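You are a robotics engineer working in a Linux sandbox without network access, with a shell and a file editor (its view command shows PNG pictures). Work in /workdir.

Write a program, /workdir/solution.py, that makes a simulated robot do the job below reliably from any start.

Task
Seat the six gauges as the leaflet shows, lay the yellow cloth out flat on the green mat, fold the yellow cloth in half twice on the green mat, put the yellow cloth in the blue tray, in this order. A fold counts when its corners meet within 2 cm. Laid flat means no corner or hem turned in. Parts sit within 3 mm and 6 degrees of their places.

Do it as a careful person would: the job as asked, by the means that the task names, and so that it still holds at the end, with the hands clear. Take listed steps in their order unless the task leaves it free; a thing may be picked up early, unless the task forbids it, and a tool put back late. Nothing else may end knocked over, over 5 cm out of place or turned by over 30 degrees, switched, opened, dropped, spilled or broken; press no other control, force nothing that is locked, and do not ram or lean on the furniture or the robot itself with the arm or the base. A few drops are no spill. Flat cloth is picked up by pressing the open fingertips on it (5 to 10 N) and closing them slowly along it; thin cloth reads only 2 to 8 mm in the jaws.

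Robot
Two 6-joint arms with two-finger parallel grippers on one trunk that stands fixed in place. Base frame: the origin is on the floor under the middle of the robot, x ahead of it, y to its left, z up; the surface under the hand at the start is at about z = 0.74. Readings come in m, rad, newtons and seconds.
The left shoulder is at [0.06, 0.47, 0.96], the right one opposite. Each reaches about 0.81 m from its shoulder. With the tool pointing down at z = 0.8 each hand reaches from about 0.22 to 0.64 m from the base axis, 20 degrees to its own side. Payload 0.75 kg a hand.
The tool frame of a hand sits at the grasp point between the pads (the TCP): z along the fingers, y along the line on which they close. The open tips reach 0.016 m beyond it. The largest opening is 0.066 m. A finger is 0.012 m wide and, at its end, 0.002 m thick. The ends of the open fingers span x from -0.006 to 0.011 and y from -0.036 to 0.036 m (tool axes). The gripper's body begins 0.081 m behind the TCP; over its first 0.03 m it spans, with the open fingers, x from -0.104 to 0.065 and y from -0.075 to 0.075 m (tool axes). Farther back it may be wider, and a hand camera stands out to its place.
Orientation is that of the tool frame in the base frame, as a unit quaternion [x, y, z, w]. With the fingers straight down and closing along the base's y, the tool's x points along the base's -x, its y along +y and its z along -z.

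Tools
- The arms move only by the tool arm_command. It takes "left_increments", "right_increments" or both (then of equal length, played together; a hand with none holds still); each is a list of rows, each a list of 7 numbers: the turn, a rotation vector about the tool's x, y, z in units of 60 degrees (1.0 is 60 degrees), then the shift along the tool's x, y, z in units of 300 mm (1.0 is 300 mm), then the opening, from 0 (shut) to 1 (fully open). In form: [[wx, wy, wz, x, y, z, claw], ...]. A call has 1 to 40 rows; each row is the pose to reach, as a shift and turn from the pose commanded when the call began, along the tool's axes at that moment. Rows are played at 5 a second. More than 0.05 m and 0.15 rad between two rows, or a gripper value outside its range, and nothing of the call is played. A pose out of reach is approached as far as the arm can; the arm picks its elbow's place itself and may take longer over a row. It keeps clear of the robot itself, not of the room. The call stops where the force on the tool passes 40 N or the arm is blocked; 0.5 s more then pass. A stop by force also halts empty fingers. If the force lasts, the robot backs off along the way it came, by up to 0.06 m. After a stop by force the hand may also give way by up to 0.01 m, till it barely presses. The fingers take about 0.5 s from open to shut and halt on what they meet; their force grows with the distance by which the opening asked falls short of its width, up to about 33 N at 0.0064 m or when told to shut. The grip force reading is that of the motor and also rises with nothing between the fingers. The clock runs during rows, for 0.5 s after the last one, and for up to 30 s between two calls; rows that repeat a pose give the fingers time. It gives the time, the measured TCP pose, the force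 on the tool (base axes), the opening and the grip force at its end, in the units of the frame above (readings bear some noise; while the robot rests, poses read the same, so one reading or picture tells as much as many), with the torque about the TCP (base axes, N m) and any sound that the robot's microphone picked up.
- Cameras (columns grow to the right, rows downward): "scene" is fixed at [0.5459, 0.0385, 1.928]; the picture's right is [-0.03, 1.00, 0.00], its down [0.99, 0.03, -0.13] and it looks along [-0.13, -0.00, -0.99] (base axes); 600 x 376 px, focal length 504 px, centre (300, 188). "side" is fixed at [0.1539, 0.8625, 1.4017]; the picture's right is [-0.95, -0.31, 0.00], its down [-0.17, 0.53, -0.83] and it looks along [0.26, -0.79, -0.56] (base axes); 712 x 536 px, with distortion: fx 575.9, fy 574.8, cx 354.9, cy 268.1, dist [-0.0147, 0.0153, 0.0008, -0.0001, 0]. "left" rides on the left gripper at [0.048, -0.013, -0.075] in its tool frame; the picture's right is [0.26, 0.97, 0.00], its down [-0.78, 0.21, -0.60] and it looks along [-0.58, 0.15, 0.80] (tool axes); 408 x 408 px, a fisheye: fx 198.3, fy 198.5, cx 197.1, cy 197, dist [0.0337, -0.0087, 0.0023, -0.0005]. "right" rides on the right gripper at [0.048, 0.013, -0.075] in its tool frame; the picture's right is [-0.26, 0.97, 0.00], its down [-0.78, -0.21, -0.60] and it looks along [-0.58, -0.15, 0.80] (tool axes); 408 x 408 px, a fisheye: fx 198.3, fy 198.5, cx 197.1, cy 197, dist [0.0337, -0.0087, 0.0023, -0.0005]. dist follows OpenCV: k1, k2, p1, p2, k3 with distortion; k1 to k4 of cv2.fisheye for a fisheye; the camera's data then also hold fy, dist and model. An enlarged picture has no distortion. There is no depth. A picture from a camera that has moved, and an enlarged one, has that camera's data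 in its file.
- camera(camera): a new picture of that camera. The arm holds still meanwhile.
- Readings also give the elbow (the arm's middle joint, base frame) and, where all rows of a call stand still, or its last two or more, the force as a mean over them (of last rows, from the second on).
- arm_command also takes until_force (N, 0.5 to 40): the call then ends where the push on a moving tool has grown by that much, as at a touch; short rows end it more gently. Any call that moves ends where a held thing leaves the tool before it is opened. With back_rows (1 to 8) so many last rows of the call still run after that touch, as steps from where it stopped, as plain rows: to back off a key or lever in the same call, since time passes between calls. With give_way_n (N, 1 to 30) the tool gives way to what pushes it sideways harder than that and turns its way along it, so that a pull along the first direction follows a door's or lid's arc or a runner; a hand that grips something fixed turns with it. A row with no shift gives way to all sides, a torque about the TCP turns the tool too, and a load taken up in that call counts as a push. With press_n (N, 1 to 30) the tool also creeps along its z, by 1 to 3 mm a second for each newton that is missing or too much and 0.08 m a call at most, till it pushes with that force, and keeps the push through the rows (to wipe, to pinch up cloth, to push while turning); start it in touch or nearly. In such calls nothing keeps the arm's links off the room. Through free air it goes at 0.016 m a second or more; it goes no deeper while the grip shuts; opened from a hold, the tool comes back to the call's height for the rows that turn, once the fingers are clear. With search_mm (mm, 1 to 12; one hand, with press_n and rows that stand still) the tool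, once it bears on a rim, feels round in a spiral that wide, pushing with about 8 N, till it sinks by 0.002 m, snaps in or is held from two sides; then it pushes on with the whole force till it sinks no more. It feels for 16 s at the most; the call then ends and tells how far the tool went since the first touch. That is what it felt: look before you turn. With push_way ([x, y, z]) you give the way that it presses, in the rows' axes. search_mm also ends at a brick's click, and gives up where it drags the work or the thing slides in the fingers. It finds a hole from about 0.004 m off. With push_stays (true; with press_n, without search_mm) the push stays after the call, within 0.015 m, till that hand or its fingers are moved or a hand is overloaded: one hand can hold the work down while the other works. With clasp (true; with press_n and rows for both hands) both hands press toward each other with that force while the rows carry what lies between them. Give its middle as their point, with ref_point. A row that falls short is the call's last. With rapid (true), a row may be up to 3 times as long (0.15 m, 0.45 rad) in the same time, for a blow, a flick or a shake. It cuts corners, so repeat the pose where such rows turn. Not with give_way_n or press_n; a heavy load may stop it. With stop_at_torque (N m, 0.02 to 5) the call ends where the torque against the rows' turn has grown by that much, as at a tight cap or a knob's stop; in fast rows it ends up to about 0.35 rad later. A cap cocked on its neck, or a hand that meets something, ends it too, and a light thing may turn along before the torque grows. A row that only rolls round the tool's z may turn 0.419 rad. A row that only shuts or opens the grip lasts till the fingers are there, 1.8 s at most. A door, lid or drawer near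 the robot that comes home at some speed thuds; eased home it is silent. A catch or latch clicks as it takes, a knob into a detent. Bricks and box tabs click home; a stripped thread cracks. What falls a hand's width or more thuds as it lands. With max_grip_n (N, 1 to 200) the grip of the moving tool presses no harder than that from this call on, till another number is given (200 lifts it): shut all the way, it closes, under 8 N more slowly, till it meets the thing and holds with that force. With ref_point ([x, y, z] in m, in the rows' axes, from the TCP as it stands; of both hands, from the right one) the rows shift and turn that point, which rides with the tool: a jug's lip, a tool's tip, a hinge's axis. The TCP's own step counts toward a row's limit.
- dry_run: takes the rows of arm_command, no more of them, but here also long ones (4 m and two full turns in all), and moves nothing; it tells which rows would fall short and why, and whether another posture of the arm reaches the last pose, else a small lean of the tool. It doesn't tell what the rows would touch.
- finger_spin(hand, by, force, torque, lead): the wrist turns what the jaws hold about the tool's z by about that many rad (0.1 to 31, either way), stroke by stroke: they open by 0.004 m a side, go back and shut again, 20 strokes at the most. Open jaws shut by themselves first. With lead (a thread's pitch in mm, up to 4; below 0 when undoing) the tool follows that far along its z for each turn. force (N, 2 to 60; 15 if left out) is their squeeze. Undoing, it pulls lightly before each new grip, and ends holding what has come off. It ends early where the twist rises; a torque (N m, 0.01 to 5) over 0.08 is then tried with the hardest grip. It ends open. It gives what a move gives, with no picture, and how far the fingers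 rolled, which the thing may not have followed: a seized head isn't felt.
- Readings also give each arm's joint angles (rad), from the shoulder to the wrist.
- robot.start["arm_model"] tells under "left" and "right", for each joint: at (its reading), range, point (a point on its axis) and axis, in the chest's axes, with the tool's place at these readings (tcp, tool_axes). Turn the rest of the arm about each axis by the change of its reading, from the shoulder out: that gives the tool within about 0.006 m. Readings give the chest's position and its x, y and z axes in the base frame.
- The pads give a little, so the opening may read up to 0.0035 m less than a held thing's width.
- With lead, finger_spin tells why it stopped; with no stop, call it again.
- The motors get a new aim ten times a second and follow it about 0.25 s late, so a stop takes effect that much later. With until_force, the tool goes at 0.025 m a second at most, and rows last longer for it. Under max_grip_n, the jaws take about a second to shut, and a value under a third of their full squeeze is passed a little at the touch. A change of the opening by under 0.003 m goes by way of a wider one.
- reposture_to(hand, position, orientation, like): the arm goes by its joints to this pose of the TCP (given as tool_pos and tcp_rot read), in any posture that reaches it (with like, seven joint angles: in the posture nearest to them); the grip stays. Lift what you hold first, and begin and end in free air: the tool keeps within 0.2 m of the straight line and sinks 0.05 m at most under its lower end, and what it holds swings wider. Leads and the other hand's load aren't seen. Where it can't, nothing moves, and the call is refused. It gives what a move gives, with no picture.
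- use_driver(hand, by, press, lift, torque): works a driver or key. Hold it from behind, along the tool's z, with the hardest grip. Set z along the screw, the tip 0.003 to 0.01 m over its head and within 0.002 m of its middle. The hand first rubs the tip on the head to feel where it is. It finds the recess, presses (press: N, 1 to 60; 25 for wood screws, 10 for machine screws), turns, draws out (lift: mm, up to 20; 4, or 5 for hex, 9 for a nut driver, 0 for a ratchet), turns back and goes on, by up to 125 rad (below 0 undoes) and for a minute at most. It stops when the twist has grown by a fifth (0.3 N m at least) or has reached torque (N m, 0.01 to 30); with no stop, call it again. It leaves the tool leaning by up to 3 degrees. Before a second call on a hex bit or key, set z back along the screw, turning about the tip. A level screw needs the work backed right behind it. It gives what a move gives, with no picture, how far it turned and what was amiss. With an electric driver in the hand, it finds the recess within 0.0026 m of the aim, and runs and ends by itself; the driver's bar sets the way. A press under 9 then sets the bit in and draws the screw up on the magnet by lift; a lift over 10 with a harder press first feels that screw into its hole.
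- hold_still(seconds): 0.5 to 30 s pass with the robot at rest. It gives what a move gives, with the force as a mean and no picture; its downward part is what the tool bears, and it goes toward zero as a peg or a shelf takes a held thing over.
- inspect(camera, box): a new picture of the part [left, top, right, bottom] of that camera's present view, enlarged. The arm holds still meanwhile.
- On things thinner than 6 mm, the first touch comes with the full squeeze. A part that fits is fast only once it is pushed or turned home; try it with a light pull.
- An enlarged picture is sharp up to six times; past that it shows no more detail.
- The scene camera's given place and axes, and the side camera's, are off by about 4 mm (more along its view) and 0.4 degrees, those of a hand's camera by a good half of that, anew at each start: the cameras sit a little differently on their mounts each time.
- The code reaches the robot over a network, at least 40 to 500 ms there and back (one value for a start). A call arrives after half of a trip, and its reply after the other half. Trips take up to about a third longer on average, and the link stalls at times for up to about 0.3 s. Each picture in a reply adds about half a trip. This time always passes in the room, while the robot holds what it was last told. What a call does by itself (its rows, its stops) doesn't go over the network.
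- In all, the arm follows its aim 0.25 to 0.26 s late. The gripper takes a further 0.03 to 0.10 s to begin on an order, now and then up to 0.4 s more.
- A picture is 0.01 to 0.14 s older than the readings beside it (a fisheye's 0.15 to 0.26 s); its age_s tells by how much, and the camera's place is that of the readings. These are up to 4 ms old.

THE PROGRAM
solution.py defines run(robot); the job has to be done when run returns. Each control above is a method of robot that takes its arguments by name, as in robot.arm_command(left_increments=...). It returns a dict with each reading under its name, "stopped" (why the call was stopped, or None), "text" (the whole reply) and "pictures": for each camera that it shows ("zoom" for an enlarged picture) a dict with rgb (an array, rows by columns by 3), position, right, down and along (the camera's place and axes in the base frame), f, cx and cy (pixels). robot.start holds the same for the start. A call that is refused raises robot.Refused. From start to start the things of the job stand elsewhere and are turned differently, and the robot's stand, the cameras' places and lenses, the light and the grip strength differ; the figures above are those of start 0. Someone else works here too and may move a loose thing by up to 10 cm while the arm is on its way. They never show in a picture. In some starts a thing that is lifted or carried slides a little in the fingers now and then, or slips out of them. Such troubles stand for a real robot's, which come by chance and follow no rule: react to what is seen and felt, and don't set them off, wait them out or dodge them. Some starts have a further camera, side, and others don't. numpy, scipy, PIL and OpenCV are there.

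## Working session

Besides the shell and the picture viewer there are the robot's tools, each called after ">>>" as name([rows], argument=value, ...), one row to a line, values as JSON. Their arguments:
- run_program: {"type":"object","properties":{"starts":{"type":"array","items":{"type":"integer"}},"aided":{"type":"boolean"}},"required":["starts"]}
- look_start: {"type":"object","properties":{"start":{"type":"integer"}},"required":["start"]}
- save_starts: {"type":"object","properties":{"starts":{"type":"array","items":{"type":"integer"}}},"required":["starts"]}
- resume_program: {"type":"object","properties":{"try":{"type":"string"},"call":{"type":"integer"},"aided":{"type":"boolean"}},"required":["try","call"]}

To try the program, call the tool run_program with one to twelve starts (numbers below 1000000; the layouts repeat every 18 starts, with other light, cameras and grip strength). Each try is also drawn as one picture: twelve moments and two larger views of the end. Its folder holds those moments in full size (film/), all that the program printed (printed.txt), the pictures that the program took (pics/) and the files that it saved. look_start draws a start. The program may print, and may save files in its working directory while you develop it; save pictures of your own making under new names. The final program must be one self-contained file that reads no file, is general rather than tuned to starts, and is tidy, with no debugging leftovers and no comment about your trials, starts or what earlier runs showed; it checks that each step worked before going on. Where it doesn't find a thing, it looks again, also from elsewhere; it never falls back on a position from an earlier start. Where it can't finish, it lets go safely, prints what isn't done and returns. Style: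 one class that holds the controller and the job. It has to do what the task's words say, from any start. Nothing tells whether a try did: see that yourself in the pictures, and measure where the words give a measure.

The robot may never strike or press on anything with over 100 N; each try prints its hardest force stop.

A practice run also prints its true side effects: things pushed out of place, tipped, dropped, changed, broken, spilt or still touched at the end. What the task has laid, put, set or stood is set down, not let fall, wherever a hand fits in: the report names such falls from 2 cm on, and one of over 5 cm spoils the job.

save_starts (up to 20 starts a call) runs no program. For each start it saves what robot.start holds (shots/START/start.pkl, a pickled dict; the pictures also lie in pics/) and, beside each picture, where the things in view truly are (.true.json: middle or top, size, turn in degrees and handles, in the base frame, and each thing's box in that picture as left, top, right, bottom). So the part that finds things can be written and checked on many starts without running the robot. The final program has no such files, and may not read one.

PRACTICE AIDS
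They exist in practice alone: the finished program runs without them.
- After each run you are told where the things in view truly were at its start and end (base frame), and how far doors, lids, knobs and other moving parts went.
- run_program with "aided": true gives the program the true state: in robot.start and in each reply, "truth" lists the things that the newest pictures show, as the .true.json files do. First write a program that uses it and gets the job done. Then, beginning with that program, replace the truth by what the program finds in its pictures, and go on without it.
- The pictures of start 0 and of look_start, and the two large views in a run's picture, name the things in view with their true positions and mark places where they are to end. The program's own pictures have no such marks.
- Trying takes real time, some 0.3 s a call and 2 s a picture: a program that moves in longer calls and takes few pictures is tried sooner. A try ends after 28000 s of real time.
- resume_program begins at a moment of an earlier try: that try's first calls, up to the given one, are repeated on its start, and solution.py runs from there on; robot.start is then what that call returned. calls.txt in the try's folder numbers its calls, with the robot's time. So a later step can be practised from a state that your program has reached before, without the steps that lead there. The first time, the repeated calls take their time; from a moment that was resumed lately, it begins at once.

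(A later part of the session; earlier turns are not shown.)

View /workdir/tmp/sheet.png

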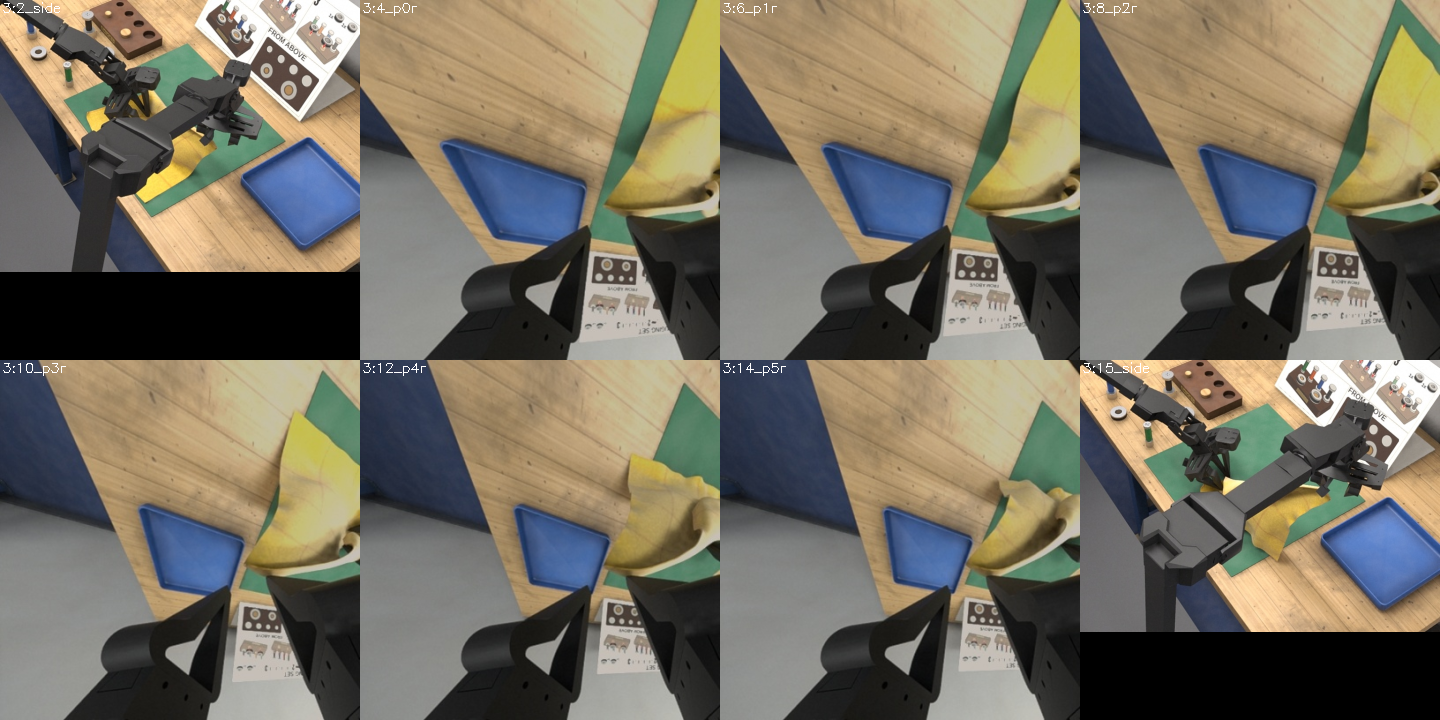

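```bash
cd /workdir && cat src/p0_head.py src/p1_arm.py
```

```text
"""Seats six gauges in their stand, then spreads, folds and stows the yellow cloth.

The overhead camera makes a map of the bench. Each hand finds its true pose by matching its own
camera against that map, which also calibrates the arm. All places below are in the map's frame.
"""
import contextlib
import itertools
from collections import namedtuple

import cv2
import numpy as np
from scipy import ndimage, optimize
from scipy.spatial.transform import Rotation

HANDS = ("left", "right")
SIDE = {"left": 1.0, "right": -1.0}
UP = np.array([0.0, 0.0, 1.0])

TABLE_Z = 0.74
MAT_Z = 0.743
MAT_SIZE = np.array([0.38, 0.40])
MAT_COLOUR = np.array([85.0, 130.0, 104.0])
MAP_ORIGIN = np.array([0.15, -0.80])
MAP_SHAPE = (750, 1650)
MAP_STEP = 0.001

MAX_OPENING = 0.066
TIP_LENGTH = 0.016
TIP_CORNER = 0.008
TIPS = np.array([0.002, 0.0, TIP_LENGTH])
WRIST_LENGTH = 0.2
FULL_REACH = 0.582
#CONSTANTS


class Trouble(Exception):
    """A step did not work out."""


def turn(vector):
    """Rotation matrix of a rotation vector."""
    return cv2.Rodrigues(np.asarray(vector, float))[0]


def turn_of(matrix):
    """Rotation vector of a rotation matrix."""
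    return Rotation.from_matrix(matrix).as_rotvec()


def tool_axes(yaw, pitch=0.0):
    """Tool pointing down, its fingers leaning by pitch toward the heading yaw (degrees)."""
    return turn(UP * np.radians(yaw)) @ turn([0, -np.radians(pitch), 0]) @ np.diag([-1.0, 1.0, -1.0])


def unit(vector):
    vector = np.asarray(vector, float)
    return vector / (np.linalg.norm(vector, axis=-1, keepdims=True) + 1e-12)


def length(vector):
    return np.linalg.norm(vector, axis=-1)


def heading(vector):
    return float(np.degrees(np.arctan2(vector[1], vector[0])))


def way(degrees):
    return np.array([np.cos(np.radians(degrees)), np.sin(np.radians(degrees))])


def wrap(degrees, period=360.0):
    return (degrees + period / 2) % period - period / 2


def at(xy, z):
    """Points in the plane, raised to the height z."""
    xy = np.asarray(xy, float)[..., :2]
    return np.concatenate([xy, np.broadcast_to(z, xy.shape[:-1])[..., None]], -1)


def disc(radius):
    return cv2.getStructuringElement(cv2.MORPH_ELLIPSE, (2 * radius + 1, 2 * radius + 1))


def blur(image, sigma):
    return cv2.GaussianBlur(image, (0, 0), sigma)


def largest_blob(mask):
    count, labels, stats, _ = cv2.connectedComponentsWithStats(mask.astype(np.uint8))
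    return labels == 1 + stats[1:, 4].argmax() if count > 1 else np.zeros(mask.shape, bool)


def outline_of(mask):
    """The longest outer contour of a mask, as (row, column) points."""
    contours = cv2.findContours(mask.astype(np.uint8), cv2.RETR_EXTERNAL, cv2.CHAIN_APPROX_NONE)[0]
    return max(contours, key=len)[:, 0, ::-1].astype(float)


class Job:
    """The controller of the two arms and the job that they do."""

    # ---------------------------------------------------------------- arms

    def __init__(self, robot):
        self.robot = robot
        self.reading = robot.start
        self.chain, self.aim, self.goal, self.claw = {}, {}, {}, {}
        self.joints, self.slide, self.offset = {}, {}, {}
        self.error, self.doubt, self.mount = {}, {}, {}
        self.gain, self.frames = {}, {}
        chest = np.array(robot.start["chest position"])
        used = [0, 1, 3, 4, 5, 6]
        for hand in HANDS:
            model = robot.start["arm_model"][hand]
            chain = self.chain[hand] = {
                "at": np.array(model["at"])[used], "range": np.array(model["range"])[used],
                "point": np.array(model["point"])[used] + chest, "axis": unit(np.array(model["axis"])[used]),
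                "tcp": np.array(model["tcp"]) + chest,
                "axes": turn(turn_of(np.array(model["tool_axes"]).T))}
            self.aim[hand] = self.goal[hand] = chain["tcp"], chain["axes"]
            self.claw[hand] = min(1.0, self.opening(hand) / MAX_OPENING)
            self.joints[hand] = chain["at"].copy()
            self.slide[hand], self.offset[hand] = np.zeros(6), np.zeros(3)
            self.error[hand] = np.zeros(18)
            self.doubt[hand] = np.diag(np.r_[0.02, 0.01, 0.015, 0.06, 0.025, 0.05, 0.012, 0.02, 0.02,
                                             [0.002] * 3, [0.006, 0.006, 0.03], [0.008, 0.008, 0.003]] ** 2)
            picture = self.wrap_picture(robot.start["pictures"][hand], hand)
            self.mount[hand] = {"shift": np.zeros(3), "turn": picture["axes"] @ chain["axes"],
                                "place": (picture["place"] - chain["tcp"]) @ chain["axes"]}
        #INIT

    def opening(self, hand):
        return self.reading[hand + "_gripper_width"]

    def forward(self, hand, joints):
        """Tool pose and Jacobian of the arm as its motors know it."""
        chain = self.chain[hand]
        rotation, shift, axes, points = np.eye(3), np.zeros(3), [], []
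        for axis, point, angle in zip(chain["axis"], chain["point"], joints - chain["at"]):
            axes.append(rotation @ axis)
            points.append(rotation @ point + shift)
            step = turn(axis * angle)
            shift = shift + rotation @ (point - step @ point)
            rotation = rotation @ step
        place, axes = rotation @ chain["tcp"] + shift, np.array(axes)
        return place, rotation @ chain["axes"], np.vstack([np.cross(axes, place - np.array(points)).T, axes.T])

    def true_forward(self, hand, joints):
        """The same, corrected by the calibration: joint offsets, sag, tool offset and base offset."""
        error = self.error[hand]
        bent = joints + error[:6]
        bent[[1, 2, 4]] -= error[6:9] * self.forward(hand, joints)[2][2, [1, 2, 4]]
        place, axes, jacobian = self.forward(hand, bent)
        return place + axes @ error[9:12] + error[15:], axes @ turn(error[12:15]), jacobian

    def inverse(self, hand, place, axes, joints, true=True):
        joints = joints.copy()
        for _ in range(40):
            now, now_axes, jacobian = (self.true_forward if true else self.forward)(hand, joints)
            miss = np.r_[place - now, turn_of(axes @ now_axes.T)]
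            if np.abs(miss).max() < 3e-5:
                return joints
            step = np.linalg.solve(jacobian.T @ jacobian + 1e-6 * np.eye(6), jacobian.T @ miss)
            joints += step / max(1.0, np.abs(step).max() / 0.3)
        raise Trouble(f"the {hand} hand cannot reach {np.round(place, 2)}")

    def read_joints(self, hand):
        """Joint angles, refined by the finer reading of the tool's pose."""
        rough = np.array(self.reading[hand + "_joint angles"])[[0, 1, 3, 4, 5, 6]]
        place, axes, jacobian = self.forward(hand, rough)
        miss = np.array(self.reading[hand + "_tool_pos"]) - place
        return rough + jacobian[:3].T @ np.linalg.solve(jacobian[:3] @ jacobian[:3].T + 1e-3 * np.eye(3), miss)

    def pose(self, hand):
        """Where the tool truly is."""
        return self.true_forward(hand, self.read_joints(hand))[:2]

    def learn_pose(self, hand, joints, place, axes, noise):
        """Kalman update of the calibration from one measured tool pose."""
        now, now_axes, jacobian = self.true_forward(hand, joints)
        effect = np.zeros((6, 18))
        effect[:, :6] = jacobian
        effect[:, 6:9] = -jacobian[:, [1, 2, 4]] * jacobian[2, [1, 2, 4]]
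        effect[:3, 9:12] = effect[3:, 12:15] = now_axes
        effect[:3, 15:] = np.eye(3)
        doubt = self.doubt[hand] + effect.T @ effect * 1e-7
        gain = doubt @ effect.T @ np.linalg.inv(effect @ doubt @ effect.T + noise)
        self.error[hand] = self.error[hand] + gain @ np.r_[place - now, turn_of(axes @ now_axes.T)]
        self.doubt[hand] = (np.eye(18) - gain @ effect) @ doubt

    def lag(self, hand, joints, slide):
        """How far each motor's aim must lead its joint to overcome weight and friction."""
        lever = -self.forward(hand, joints)[2][2]
        middle = np.array([2, 12 - 42 * lever[1], -9 + 20 * lever[2], -11, 1 - 45 * lever[4], 5])
        width = np.array([2.5, 4 + 27 * lever[1], 7.5, 0, 3.5, 2.5])
        return (middle + width * slide) * 1e-3

    def stretch(self, hand, place, axes):
        """Distance from shoulder to wrist, and the wrist's bend (below 0 if upward), at a tool pose."""
        wrist = place - WRIST_LENGTH * axes[:, 2] - self.chain[hand]["point"][1]
        distance = length(wrist)
        slope = np.arcsin(wrist[2] / distance) - np.arccos(min(1.0, distance / 0.606))
        forearm = np.r_[np.cos(slope) * unit(wrist[:2]), np.sin(slope)]
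        under = np.r_[np.sin(slope) * unit(wrist[:2]), -np.cos(slope)]
        return distance, np.copysign(np.arccos(np.clip(forearm @ axes[:, 2], -1, 1)), under @ axes[:, 2])

    def bearing(self, hand, place):
        return heading(np.asarray(place)[:2] - self.chain[hand]["point"][1][:2])

    def least_pitch(self, hand, place, yaw, limit=0.555, most=80):
        """The smallest lean with which a place is in easy reach, or None."""
        for pitch in range(most + 1):
            distance, bend = self.stretch(hand, place, tool_axes(yaw, pitch))
            if distance < limit and 0.4 < bend < 2.0:
                return pitch
        return None

    def easy_axes(self, hand, place, yaw=None, pitch=0):
        """A comfortable tool orientation for a place."""
        yaw = self.bearing(hand, place) if yaw is None else yaw
        least = self.least_pitch(hand, place, yaw)
        least = 45 if least is None else least
        while pitch > least and self.stretch(hand, place, tool_axes(yaw, pitch))[1] < 0.4:
            pitch -= 2
        return tool_axes(yaw, max(pitch, least))

    def plan(self, routes, pace):
        """Cuts the hands' waypoints into equally many true poses, all within reach, with their openings."""
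        paths = {hand: [] for hand in routes}
        now = {hand: (*self.goal[hand], self.claw[hand]) for hand in routes}
        for points in zip(*routes.values()):
            ends, rows = {}, 1
            for hand, point in zip(routes, points):
                place, axes, claw = now[hand]
                ends[hand] = (np.asarray(point.get("to", place), float) + point.get("by", 0.0),
                              point.get("axes", axes), point.get("claw", claw))
                rows = max(rows, point.get("rows", 1), length(ends[hand][0] - place) / pace,
                           length(turn_of(axes.T @ ends[hand][1])) / min(0.13, 8 * pace))
            for hand in routes:
                (place, axes, claw), end = now[hand], ends[hand]
                spin = turn_of(axes.T @ end[1])
                for part in np.linspace(0, 1, int(np.ceil(rows - 1e-6)) + 1)[1:]:
                    between, turned = place + part * (end[0] - place), axes @ turn(part * spin)
                    wrist = between - WRIST_LENGTH * turned[:, 2] - self.chain[hand]["point"][1]
                    excess = length(wrist[:2]) - np.sqrt(max(0.0, FULL_REACH ** 2 - wrist[2] ** 2))
                    between[:2] -= max(0.0, excess) * unit(wrist[:2])
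                    paths[hand].append((between, turned, claw + part * (end[2] - claw)))
            now = ends
        return paths

    def move(self, pace=0.035, rest=1, options=None, **routes):
        """Moves one or both hands through waypoints. A waypoint may give a place (to), a shift (by),
        an orientation (axes), an opening (claw) and a least number of rows."""
        routes = {hand: route if isinstance(route, list) else [route] for hand, route in routes.items()}
        paths, aims, ends = self.plan(routes, pace), {}, {}
        for hand, path in paths.items():
            joints, slide = self.joints[hand], self.slide[hand]
            aims[hand] = [(*self.aim[hand], self.claw[hand])]
            for place, axes, claw in path:
                before, joints = joints, self.inverse(hand, place - self.offset[hand], axes, joints)
                if abs(joints[3]) > max(2.3, abs(before[3])):
                    raise Trouble(f"the {hand} wrist would have to flip")
                slide = np.clip(slide + (joints - before) / 0.002, -1, 1)
                aims[hand].append((*self.forward(hand, joints + self.lag(hand, joints, slide))[:2], claw))
            ends[hand] = joints, slide, path[-1][:2]
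        for hand in paths:
            self.joints[hand], self.slide[hand], self.goal[hand] = ends[hand]
        self.play(aims, rest, options or {})

    def play(self, aims, rest, options):
        """Sends motor aims as rows; it is trouble if they are stopped or end far from the goal."""
        rows = {hand: [] for hand in aims}
        for pairs in zip(*(zip(aim, aim[1:]) for aim in aims.values())):
            spins = [turn_of(start[1].T @ end[1]) for start, end in pairs]
            count = max(max(length(end[0] - start[0]) / 0.048, length(spin) / 0.145, 1.0)
                        for (start, end), spin in zip(pairs, spins))
            for hand, (start, end), spin in zip(aims, pairs, spins):
                for part in np.linspace(0, 1, int(np.ceil(count)) + 1)[1:]:
                    rows[hand].append((start[0] + part * (end[0] - start[0]), start[1] @ turn(part * spin),
                                       start[2] + part * (end[2] - start[2])))
        rows = {hand: path + path[-1:] * rest for hand, path in rows.items()}
        for first in range(0, len(next(iter(rows.values()))), 40):
            call = {}
            for hand, path in rows.items():
                place, axes = self.aim[hand]
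                call[hand + "_increments"] = [
                    np.r_[turn_of(axes.T @ row[1]) / (np.pi / 3), (row[0] - place) @ axes / 0.3,
                          np.clip(row[2], 0, 1)].tolist() for row in path[first:first + 40]]
            self.reading = self.robot.arm_command(**call, **options)
            for hand, path in rows.items():
                last = path[first:first + 40][-1]
                self.aim[hand], self.claw[hand] = last[:2], last[2]
            self.trace_call(rows, options)  #dbg
            if self.reading["stopped"] or "out of reach" in self.reading["text"]:
                short = max(length(self.pose(hand)[0] - self.goal[hand][0]) for hand in rows)
                for hand in rows:
                    self.resume(hand, exact=bool(self.reading["stopped"]))
                if self.reading["stopped"] or short > 0.025:
                    raise Trouble(self.reading["stopped"] or "a pose is out of reach")
                return

    def resume(self, hand, exact):
        """Takes up the pose at which a call has left a hand."""
        joints = self.joints[hand] = self.read_joints(hand)
        self.goal[hand], self.offset[hand] = self.pose(hand), np.zeros(3)
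        self.aim[hand] = self.forward(hand, joints + (0 if exact else self.lag(hand, joints, 0)))[:2]
        if self.claw[hand] > 0:
            self.claw[hand] = min(1.0, self.opening(hand) / MAX_OPENING)

    def trim(self, hand, point=np.zeros(3), share=1.0):
        """Makes later moves allow for how far a point of the tool rests from where it was sent."""
        (place, axes), (sent, sent_axes, _) = self.pose(hand), self.true_forward(hand, self.joints[hand])
        self.offset[hand] = self.offset[hand] + share * (place - sent + (axes - sent_axes) @ point - self.offset[hand])

    def regain_posture(self, hand, place, axes):
        """Goes by the joints to a pose in free air, in the arm's usual posture."""
        joints = self.chain[hand]["at"]
        for part in np.linspace(0, 1, 9)[1:]:
            start, start_axes = self.chain[hand]["tcp"], self.chain[hand]["axes"]
            joints = self.inverse(hand, start + part * (place - start), start_axes @ turn(part * turn_of(start_axes.T @ axes)), joints)
        aim = self.forward(hand, joints + self.lag(hand, joints, 0))[:2]
        self.reading = self.robot.reposture_to(hand=hand, position=aim[0].tolist(), like=np.insert(joints, 2, 0).tolist(),
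                                               orientation=Rotation.from_matrix(aim[1]).as_quat().tolist())
        self.aim[hand], self.goal[hand], self.joints[hand], self.offset[hand] = aim, (place, axes), joints, np.zeros(3)

    def park(self, *hands):
        """Raises the hands and draws them back out of the overhead camera's view."""
        routes = {}
        for hand in hands:
            place, axes = self.goal[hand]
            raised = at(place, max(place[2], 0.92))
            if self.stretch(hand, raised, axes)[0] > 0.575:
                raised[:2] -= 0.03 * way(self.bearing(hand, place))
            between = np.array([min(place[0], 0.3), 0.25 * SIDE[hand], 1.04])
            routes[hand] = [{"to": raised}, {"to": between, "axes": self.easy_axes(hand, between)},
                            {"to": np.array([0.15, 0.22 * SIDE[hand], 1.06]), "axes": tool_axes(-70 * SIDE[hand])}]
            if length(place - routes[hand][2]["to"]) < 0.02:
                del routes[hand]
        try:
            if routes:
                self.move(pace=0.045, rest=0, **routes)
        except Trouble:
            for hand, (_, between, parked) in routes.items():
                self.regain_posture(hand, between["to"], between["axes"])
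                self.move(pace=0.045, rest=0, **{hand: parked})
```

```bash
cd /workdir && cat src/p3_room.py src/p5_cloth.py src/init.txt
```

```text
    # ---------------------------------------------------------------- keeping clear

    @staticmethod
    def gripper_shape(opening):
        """Points on the gripper's outside, in tool axes."""
        def block(x, y, z, counts):
            return list(itertools.product(*(np.linspace(*span, count) for span, count in zip((x, y, z), counts))))

        points = (block((-0.035, 0.035), (-0.075, 0.075), (-0.072, -0.105), (5, 9, 2))
                  + block((0.03, 0.062), (-0.025, 0.025), (-0.066, -0.09), (3, 4, 2))
                  + block((-0.11, -0.03), (-0.025, 0.025), (-0.095, -0.14), (5, 3, 2))
                  + block((-0.035, 0.035), (-0.035, 0.035), (-0.12, -0.22), (3, 3, 4)))
        for z in np.linspace(TIP_LENGTH, -0.065, 9):
            flare = min(1.0, (TIP_LENGTH - z) / 0.061)
            for side in (-1, 1):
                points += block((-0.005 - 0.018 * flare, 0.009 + 0.018 * flare),
                                (side * opening / 2, side * (opening / 2 + 0.003 + 0.027 * flare)), (z, z), (4, 3, 1))
        return np.array(points)

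    def clearance(self, place, axes, opening, posts):
        """The least gap between the gripper and upright posts, each given as (x, y, radius, top)."""
        points, posts = place + self.gripper_shape(opening) @ axes.T, np.reshape(posts, (-1, 4))
        posts = posts[length(posts[:, :2] - place[:2]) < 0.25]
        points = points[points[:, 2] < posts[:, 3].max(initial=0) + 0.03]
        beside = length(points[:, None, :2] - posts[:, :2]) - posts[:, 2]
        above = points[:, 2:] - posts[:, 3]
        return np.where((beside > 0) & (above > 0), np.hypot(beside, above), np.maximum(beside, above)).min(initial=0.03)

    def hand_gap(self, poses):
        """The least gap between the two grippers at these poses."""
        one, other = (place + self.gripper_shape(0.05)[::2] @ axes.T for place, axes in poses)
        return length(one[:, None] - other).min()

    def leaning(self, hand, place, yaw, least=0):
        """A tool orientation that leans only as far as reach demands and keeps the heading yaw."""
        bearing = self.bearing(hand, place)
        pitch = self.least_pitch(hand, np.asarray(place) + UP * 0.012, bearing, most=100)
        if pitch is None:
            raise Trouble(f"the {hand} hand cannot reach {np.round(place, 2)}")
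        roll = np.clip(wrap(yaw - bearing), -120, 120)
        return tool_axes(bearing, max(pitch, least)) @ turn([0, 0, -np.radians(roll)])

    @staticmethod
    def tips_to(point, axes, **more):
        """A waypoint that brings the fingertips, rather than the grasp point, to a point."""
        return {"to": np.asarray(point) - axes @ TIPS, "axes": axes, **more}

    def tips(self, hand):
        place, axes = self.goal[hand]
        return place + axes @ TIPS

    def press_down(self, hand, force, **more):
        push = {"press_n": force, "push_way": (-UP @ self.goal[hand][1]).tolist(), **more}
        self.move(rest=0, options=push, **{hand: {"rows": 5}})

    def lift_off(self, hand, height):
        """Lifts a hand after pressing, which has shifted the motors' aim by an unknown amount."""
        self.move(pace=0.012, **{hand: {"by": UP * height}})
        place, axes = self.aim[hand]
        self.aim[hand] = place + UP * (self.pose(hand)[0] - self.goal[hand][0]), axes

    def reach_over(self, hand, place, axes, claw):
        """Brings a hand down to a pose from above."""
        now, now_axes = self.goal[hand]
        route = [{"to": at(now, max(now[2], 0.88)), "claw": claw}] if now[2] < 0.88 and length((place - now)[:2]) > 0.05 else []
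        if length((place - now)[:2]) > 0.05:
            route.append({"to": at(place, max(place[2], 0.89)), "axes": axes, "claw": claw})
        self.move(**{hand: route + [{"to": place, "axes": axes, "claw": claw}]})

    def let_go(self, *hands):
        self.move(rest=1, **{hand: {"claw": 0.5} for hand in hands})
        self.move(pace=0.02, rest=0, **{hand: {"by": UP * 0.06} for hand in hands})

#BEGIN CONSTANTS
CLOTH_SIDE = 0.30
PINCH_OPENING = 0.05
HELD_CLOTH = 0.0009
HANG_Z = 1.07
TRAY_TOP = 0.77
TRAY_SIDE = 0.208
CORNER_WEIGHTS = [1.43, -0.39, -0.62, 0.6, 0.1, -0.69, -0.12, -1.7]
#END CONSTANTS
    # ---------------------------------------------------------------- seeing the cloth

    def find_tray(self, picture):
        """Finds the blue tray, and lists all that stands around the mat as upright posts."""
        points = self.plane(self.mat + [-0.16, -0.62], (200, 220), TRAY_TOP, 0.002)
        red, yellow, light = self.tints(self.mosaic([picture], points))
        labels, count = ndimage.label(cv2.morphologyEx(((yellow < -0.25) & (red < -0.15)).astype(np.uint8), cv2.MORPH_OPEN, disc(1)))
        boxes = [cv2.minAreaRect(points[labels == label][:, :2].astype(np.float32)) for label in range(1, count + 1)]
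        boxes = [box for box in boxes if np.abs(np.array(box[1]) - TRAY_SIDE).max() < 0.025]
        if not boxes:
            raise Trouble("the blue tray is not in view")
        self.tray = np.array(boxes[0][0]), wrap(boxes[0][2], 90)
        rim = [self.tray[0] + TRAY_SIDE * (way(angle) / 2 + slide * way(angle + 90))
               for angle in self.tray[1] + np.arange(0, 360, 90) for slide in np.linspace(-0.5, 0.5, 20)]
        self.around = np.vstack([self.posts(), [(*point, 0.003, TRAY_TOP) for point in rim]])
        self.log("tray", *self.tray, boxes[0][1])  #dbg

    def cloth_mask(self, image, points):
        red, yellow, light = self.tints(image)
        sure = (yellow > 0.6) & (red > 0.05) & (red < 0.45) & (light > 3.3)
        likely = sure | (self.on_mat(points, 0.006) & (red > -0.1) & (yellow > 0.2))
        sure = largest_blob(cv2.morphologyEx(sure.astype(np.uint8), cv2.MORPH_OPEN, disc(2)))
        labels = ndimage.label(cv2.morphologyEx(likely.astype(np.uint8), cv2.MORPH_OPEN, disc(1)))[0]
        return ndimage.binary_fill_holes(np.isin(labels, labels[sure]) & (labels > 0))

    def look_at_cloth(self):
        """The cloth from above, with both hands out of the way."""
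        self.park(*HANDS)
        frame = self.take("scene")
        with contextlib.suppress(Trouble):
            self.find_tray(frame)
        points = self.plane(MAP_ORIGIN, np.array(MAP_SHAPE) // 3, MAT_Z, 3 * MAP_STEP)
        near = np.abs(points[..., :2] - self.mat - [-0.03, -0.15]) < [0.26, 0.5]
        mask = self.cloth_mask(self.mosaic([frame], points) * near.all(-1, keepdims=True), points)
        if mask.sum() * (3 * MAP_STEP) ** 2 < 0.004:
            raise Trouble("the yellow cloth is not in view")
        low, high = points[mask][:, :2].min(0) - 0.03, points[mask][:, :2].max(0) + 0.03
        points = self.plane(low, ((high - low) / MAP_STEP).astype(int), MAT_Z + 0.002)
        image = self.mosaic([frame] + self.take_tiles(low + 0.02, high - 0.02), points)
        cloth = {"image": image, "origin": low, "mask": self.cloth_mask(image, points)}
        cloth["outline"] = low + MAP_STEP * self.smooth_outline(cloth["mask"])
        cloth["middle"] = points[cloth["mask"]][:, :2].mean(0)
        cloth["area"] = cloth["mask"].sum() * MAP_STEP ** 2
        self.dump("cloth", cloth=cloth, truth=self.truth("yellow cloth"), mat=self.mat)  #dbg
        return cloth

    @staticmethod
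    def smooth_outline(mask):
        """A mask's outline in cells, anticlockwise and evenly spaced."""
        outline = ndimage.gaussian_filter1d(outline_of(mask), 1.0, axis=0, mode="wrap")
        if (outline[:, 0] * np.roll(outline[:, 1], -1) - outline[:, 1] * np.roll(outline[:, 0], -1)).sum() < 0:
            outline = outline[::-1]
        outline = np.vstack([outline, outline[:1]])
        run = np.r_[0, np.cumsum(length(np.diff(outline, axis=0)))]
        return np.stack([np.interp(np.arange(0, run[-1] - 0.5), run, column) for column in outline.T], 1)

    def find_tips(self, cloth):
        """The points of the cloth's outline, each with the odds that it is one of the cloth's own corners."""
        outline = self.smooth_outline(cloth["mask"])
        red, _, light = self.tints(cloth["image"], 1.0)
        inside = cv2.erode(cloth["mask"].astype(np.uint8), disc(6)) > 0
        stripes = np.clip(red - np.median(red[cloth["mask"]]) - 0.03, 0, 0.05) / 0.05
        creases = length(np.stack(np.gradient(blur(light, 1.0)), -1))

        def bend(reach):
            ahead, behind = np.roll(outline, -reach, 0) - outline, outline - np.roll(outline, reach, 0)
            return np.degrees(np.arctan2(behind[:, 0] * ahead[:, 1] - behind[:, 1] * ahead[:, 0], (ahead * behind).sum(1)))

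        bends = {reach: bend(reach) for reach in (5, 12, 25, 45)}
        peak = bends[5] + bends[12] + bends[25]
        cells = np.moveaxis(np.indices(inside.shape), 0, -1)
        tips = []
        for index in np.flatnonzero((peak == ndimage.maximum_filter1d(peak, 41, mode="wrap")) & (peak > 70)):
            tip = outline[index]
            sides = [outline[(index + sign * np.arange(4, 41)) % len(outline)] - tip for sign in (1, -1)]
            ways = [unit(side[20] - side[0]) for side in sides]
            inward = heading(ways[0]) + (heading(ways[1]) - heading(ways[0])) % 360 / 2
            along = (cells - tip) @ np.array([way(inward - 45), way(inward + 45)]).T
            cell = inside & (along.max(-1) < 58) & (along.min(-1) > -10)
            near = cell & (along.max(-1) < 40)
            crooked = sum(np.std(side @ [-straight[1], straight[0]]) for side, straight in zip(sides, ways))
            features = [min(bends[5][index], 75) / 30, abs(bends[12][index] - 88) / 30, max(0, 85 - bends[25][index]) / 30,
                        max(0, bends[25][index] - 95) / 30, np.log(crooked + 0.5),
                        np.sqrt(stripes[cell].mean()) * 5 if cell.any() else 1,
                        np.log(creases[near].mean() * 100 + 0.3) if near.any() else 1, 1.0]
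            tips.append({"at": cloth["origin"] + MAP_STEP * tip, "index": index, "inward": inward, "sharp": bends[25][index] > 60,
                         "features": features,  #dbg
                         "odds": 1 / (1 + np.exp(-np.dot(features, CORNER_WEIGHTS)))})
        return tips

    # ---------------------------------------------------------------- handling the cloth

    def plan_pinch(self, hand, point, across):
        """The best way to pinch at a point, closing along one of the headings across: cost, heading and pose."""
        bearing, plans = self.bearing(hand, point), []
        for yaw in bearing + np.arange(-100, 101, 5):
            skew = min(abs(wrap(yaw + 90 - wanted, 180)) + extra for wanted, extra in across)
            plans.append((skew + 0.03 * abs(yaw - bearing), yaw))
        best = np.inf, None, None
        for cost, yaw in sorted(plans):
            for pitch in range(14, 45, 3):
                total = cost + 0.3 * pitch + max(0, pitch - 35)
                if total >= best[0]:
                    break
                pose = self.tips_to(at(point, self.ground(point)), tool_axes(yaw, pitch))
                distance, bend = self.stretch(hand, pose["to"], pose["axes"])
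                if (0.26 < distance < 0.565 and 0.4 < bend < 2
                        and self.clearance(pose["to"], pose["axes"], PINCH_OPENING, self.around) > 0.006):
                    best = total, yaw, pose
        return best

    def pinch(self, hand, pose, opening=PINCH_OPENING, lift=0.025):
        """Presses the open fingertips on the cloth and closes them slowly. Returns whether they hold it."""
        self.reach_over(hand, pose["to"] + UP * 0.035, pose["axes"], opening / MAX_OPENING)
        self.locate(hand)
        self.before_pinch(hand, pose)  #dbg
        self.trim(hand)
        self.move(pace=0.012, **{hand: {"to": pose["to"] + UP * 0.005}})
        self.press_down(hand, 6)
        try:
            self.move(rest=0, **{hand: {"claw": 0, "rows": 3}})
        except Trouble:
            self.move(rest=0, **{hand: {"claw": 0}})
        self.lift_off(hand, lift)
        self.log("PINCH", hand, self.opening(hand), self.reading[hand + "_finger_force"])  #dbg
        return self.holds_cloth(hand)

    def holds_cloth(self, hand):
        return self.opening(hand) > HELD_CLOTH

    def trail(self, hand, yaw):
        """Lets the cloth hang from one hand, then draws it out across the mat toward that hand's side."""
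        side, route = SIDE[hand], []
        end = 0.13 if hand == "left" else 0.17
        for y, z, x in ((None, 0.95, None), (None, 1.17, None), (-0.14, 1.17, -0.05), (-0.13, 1.08, -0.05),
                        (-0.03, 0.92, -0.05), (0.08, 0.8, -0.06), (end, 0.765, -0.07)):
            point = self.tips(hand) if y is None else self.mat + [x, y * side]
            point = at(point, z)
            while self.least_pitch(hand, point + UP * 0.012, self.bearing(hand, point), most=85) is None:
                point[:2] -= 0.01 * way(self.bearing(hand, point))
            route.append(self.tips_to(point, self.leaning(hand, point, yaw)))
        self.move(pace=0.035, rest=3, **{hand: route[:3]})
        self.move(pace=0.03, **{hand: route[3:]})
        self.let_go(hand)

    def abreast(self, points, span, yaws, turns=None):
        """Routes for both hands, side by side or turned from that, whose middle passes through points."""
        routes = {hand: [] for hand in HANDS}
        for hand, (point, turned) in itertools.product(HANDS, zip(points, turns or [0] * len(points))):
            point = point + at(way(90 + turned), 0) * SIDE[hand] * span / 2
            routes[hand].append(self.tips_to(point, self.leaning(hand, point, yaws[hand] + turned)))
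        return routes

    def span(self):
        left, right = (place + axes @ TIPS for place, axes in map(self.pose, HANDS))
        return length(left - right)

    def tauten(self, middle, span, yaws):
        """Parts the hands until the cloth between them is taut. Returns the span at which it just is."""
        spans = [self.span()]
        while span < CLOTH_SIDE + 0.01:
            span += 0.012
            self.move(**self.abreast([middle], span, yaws))
            spans.append(self.span())
            if len(spans) > 2 and spans[-1] - spans[-2] < 0.006 and span - spans[-1] > 0.012:
                break
        self.log("TAUT", span, np.array(spans))  #dbg
        return spans[-1]
        self.scene_pose = self.mat = self.mat_yaw = self.mat_mask = self.map = self.tiles = None
        self.stand = self.overhead = self.outlines = self.held = None
        self.places, self.seated = {}, []
        self.tray = self.around = None
```

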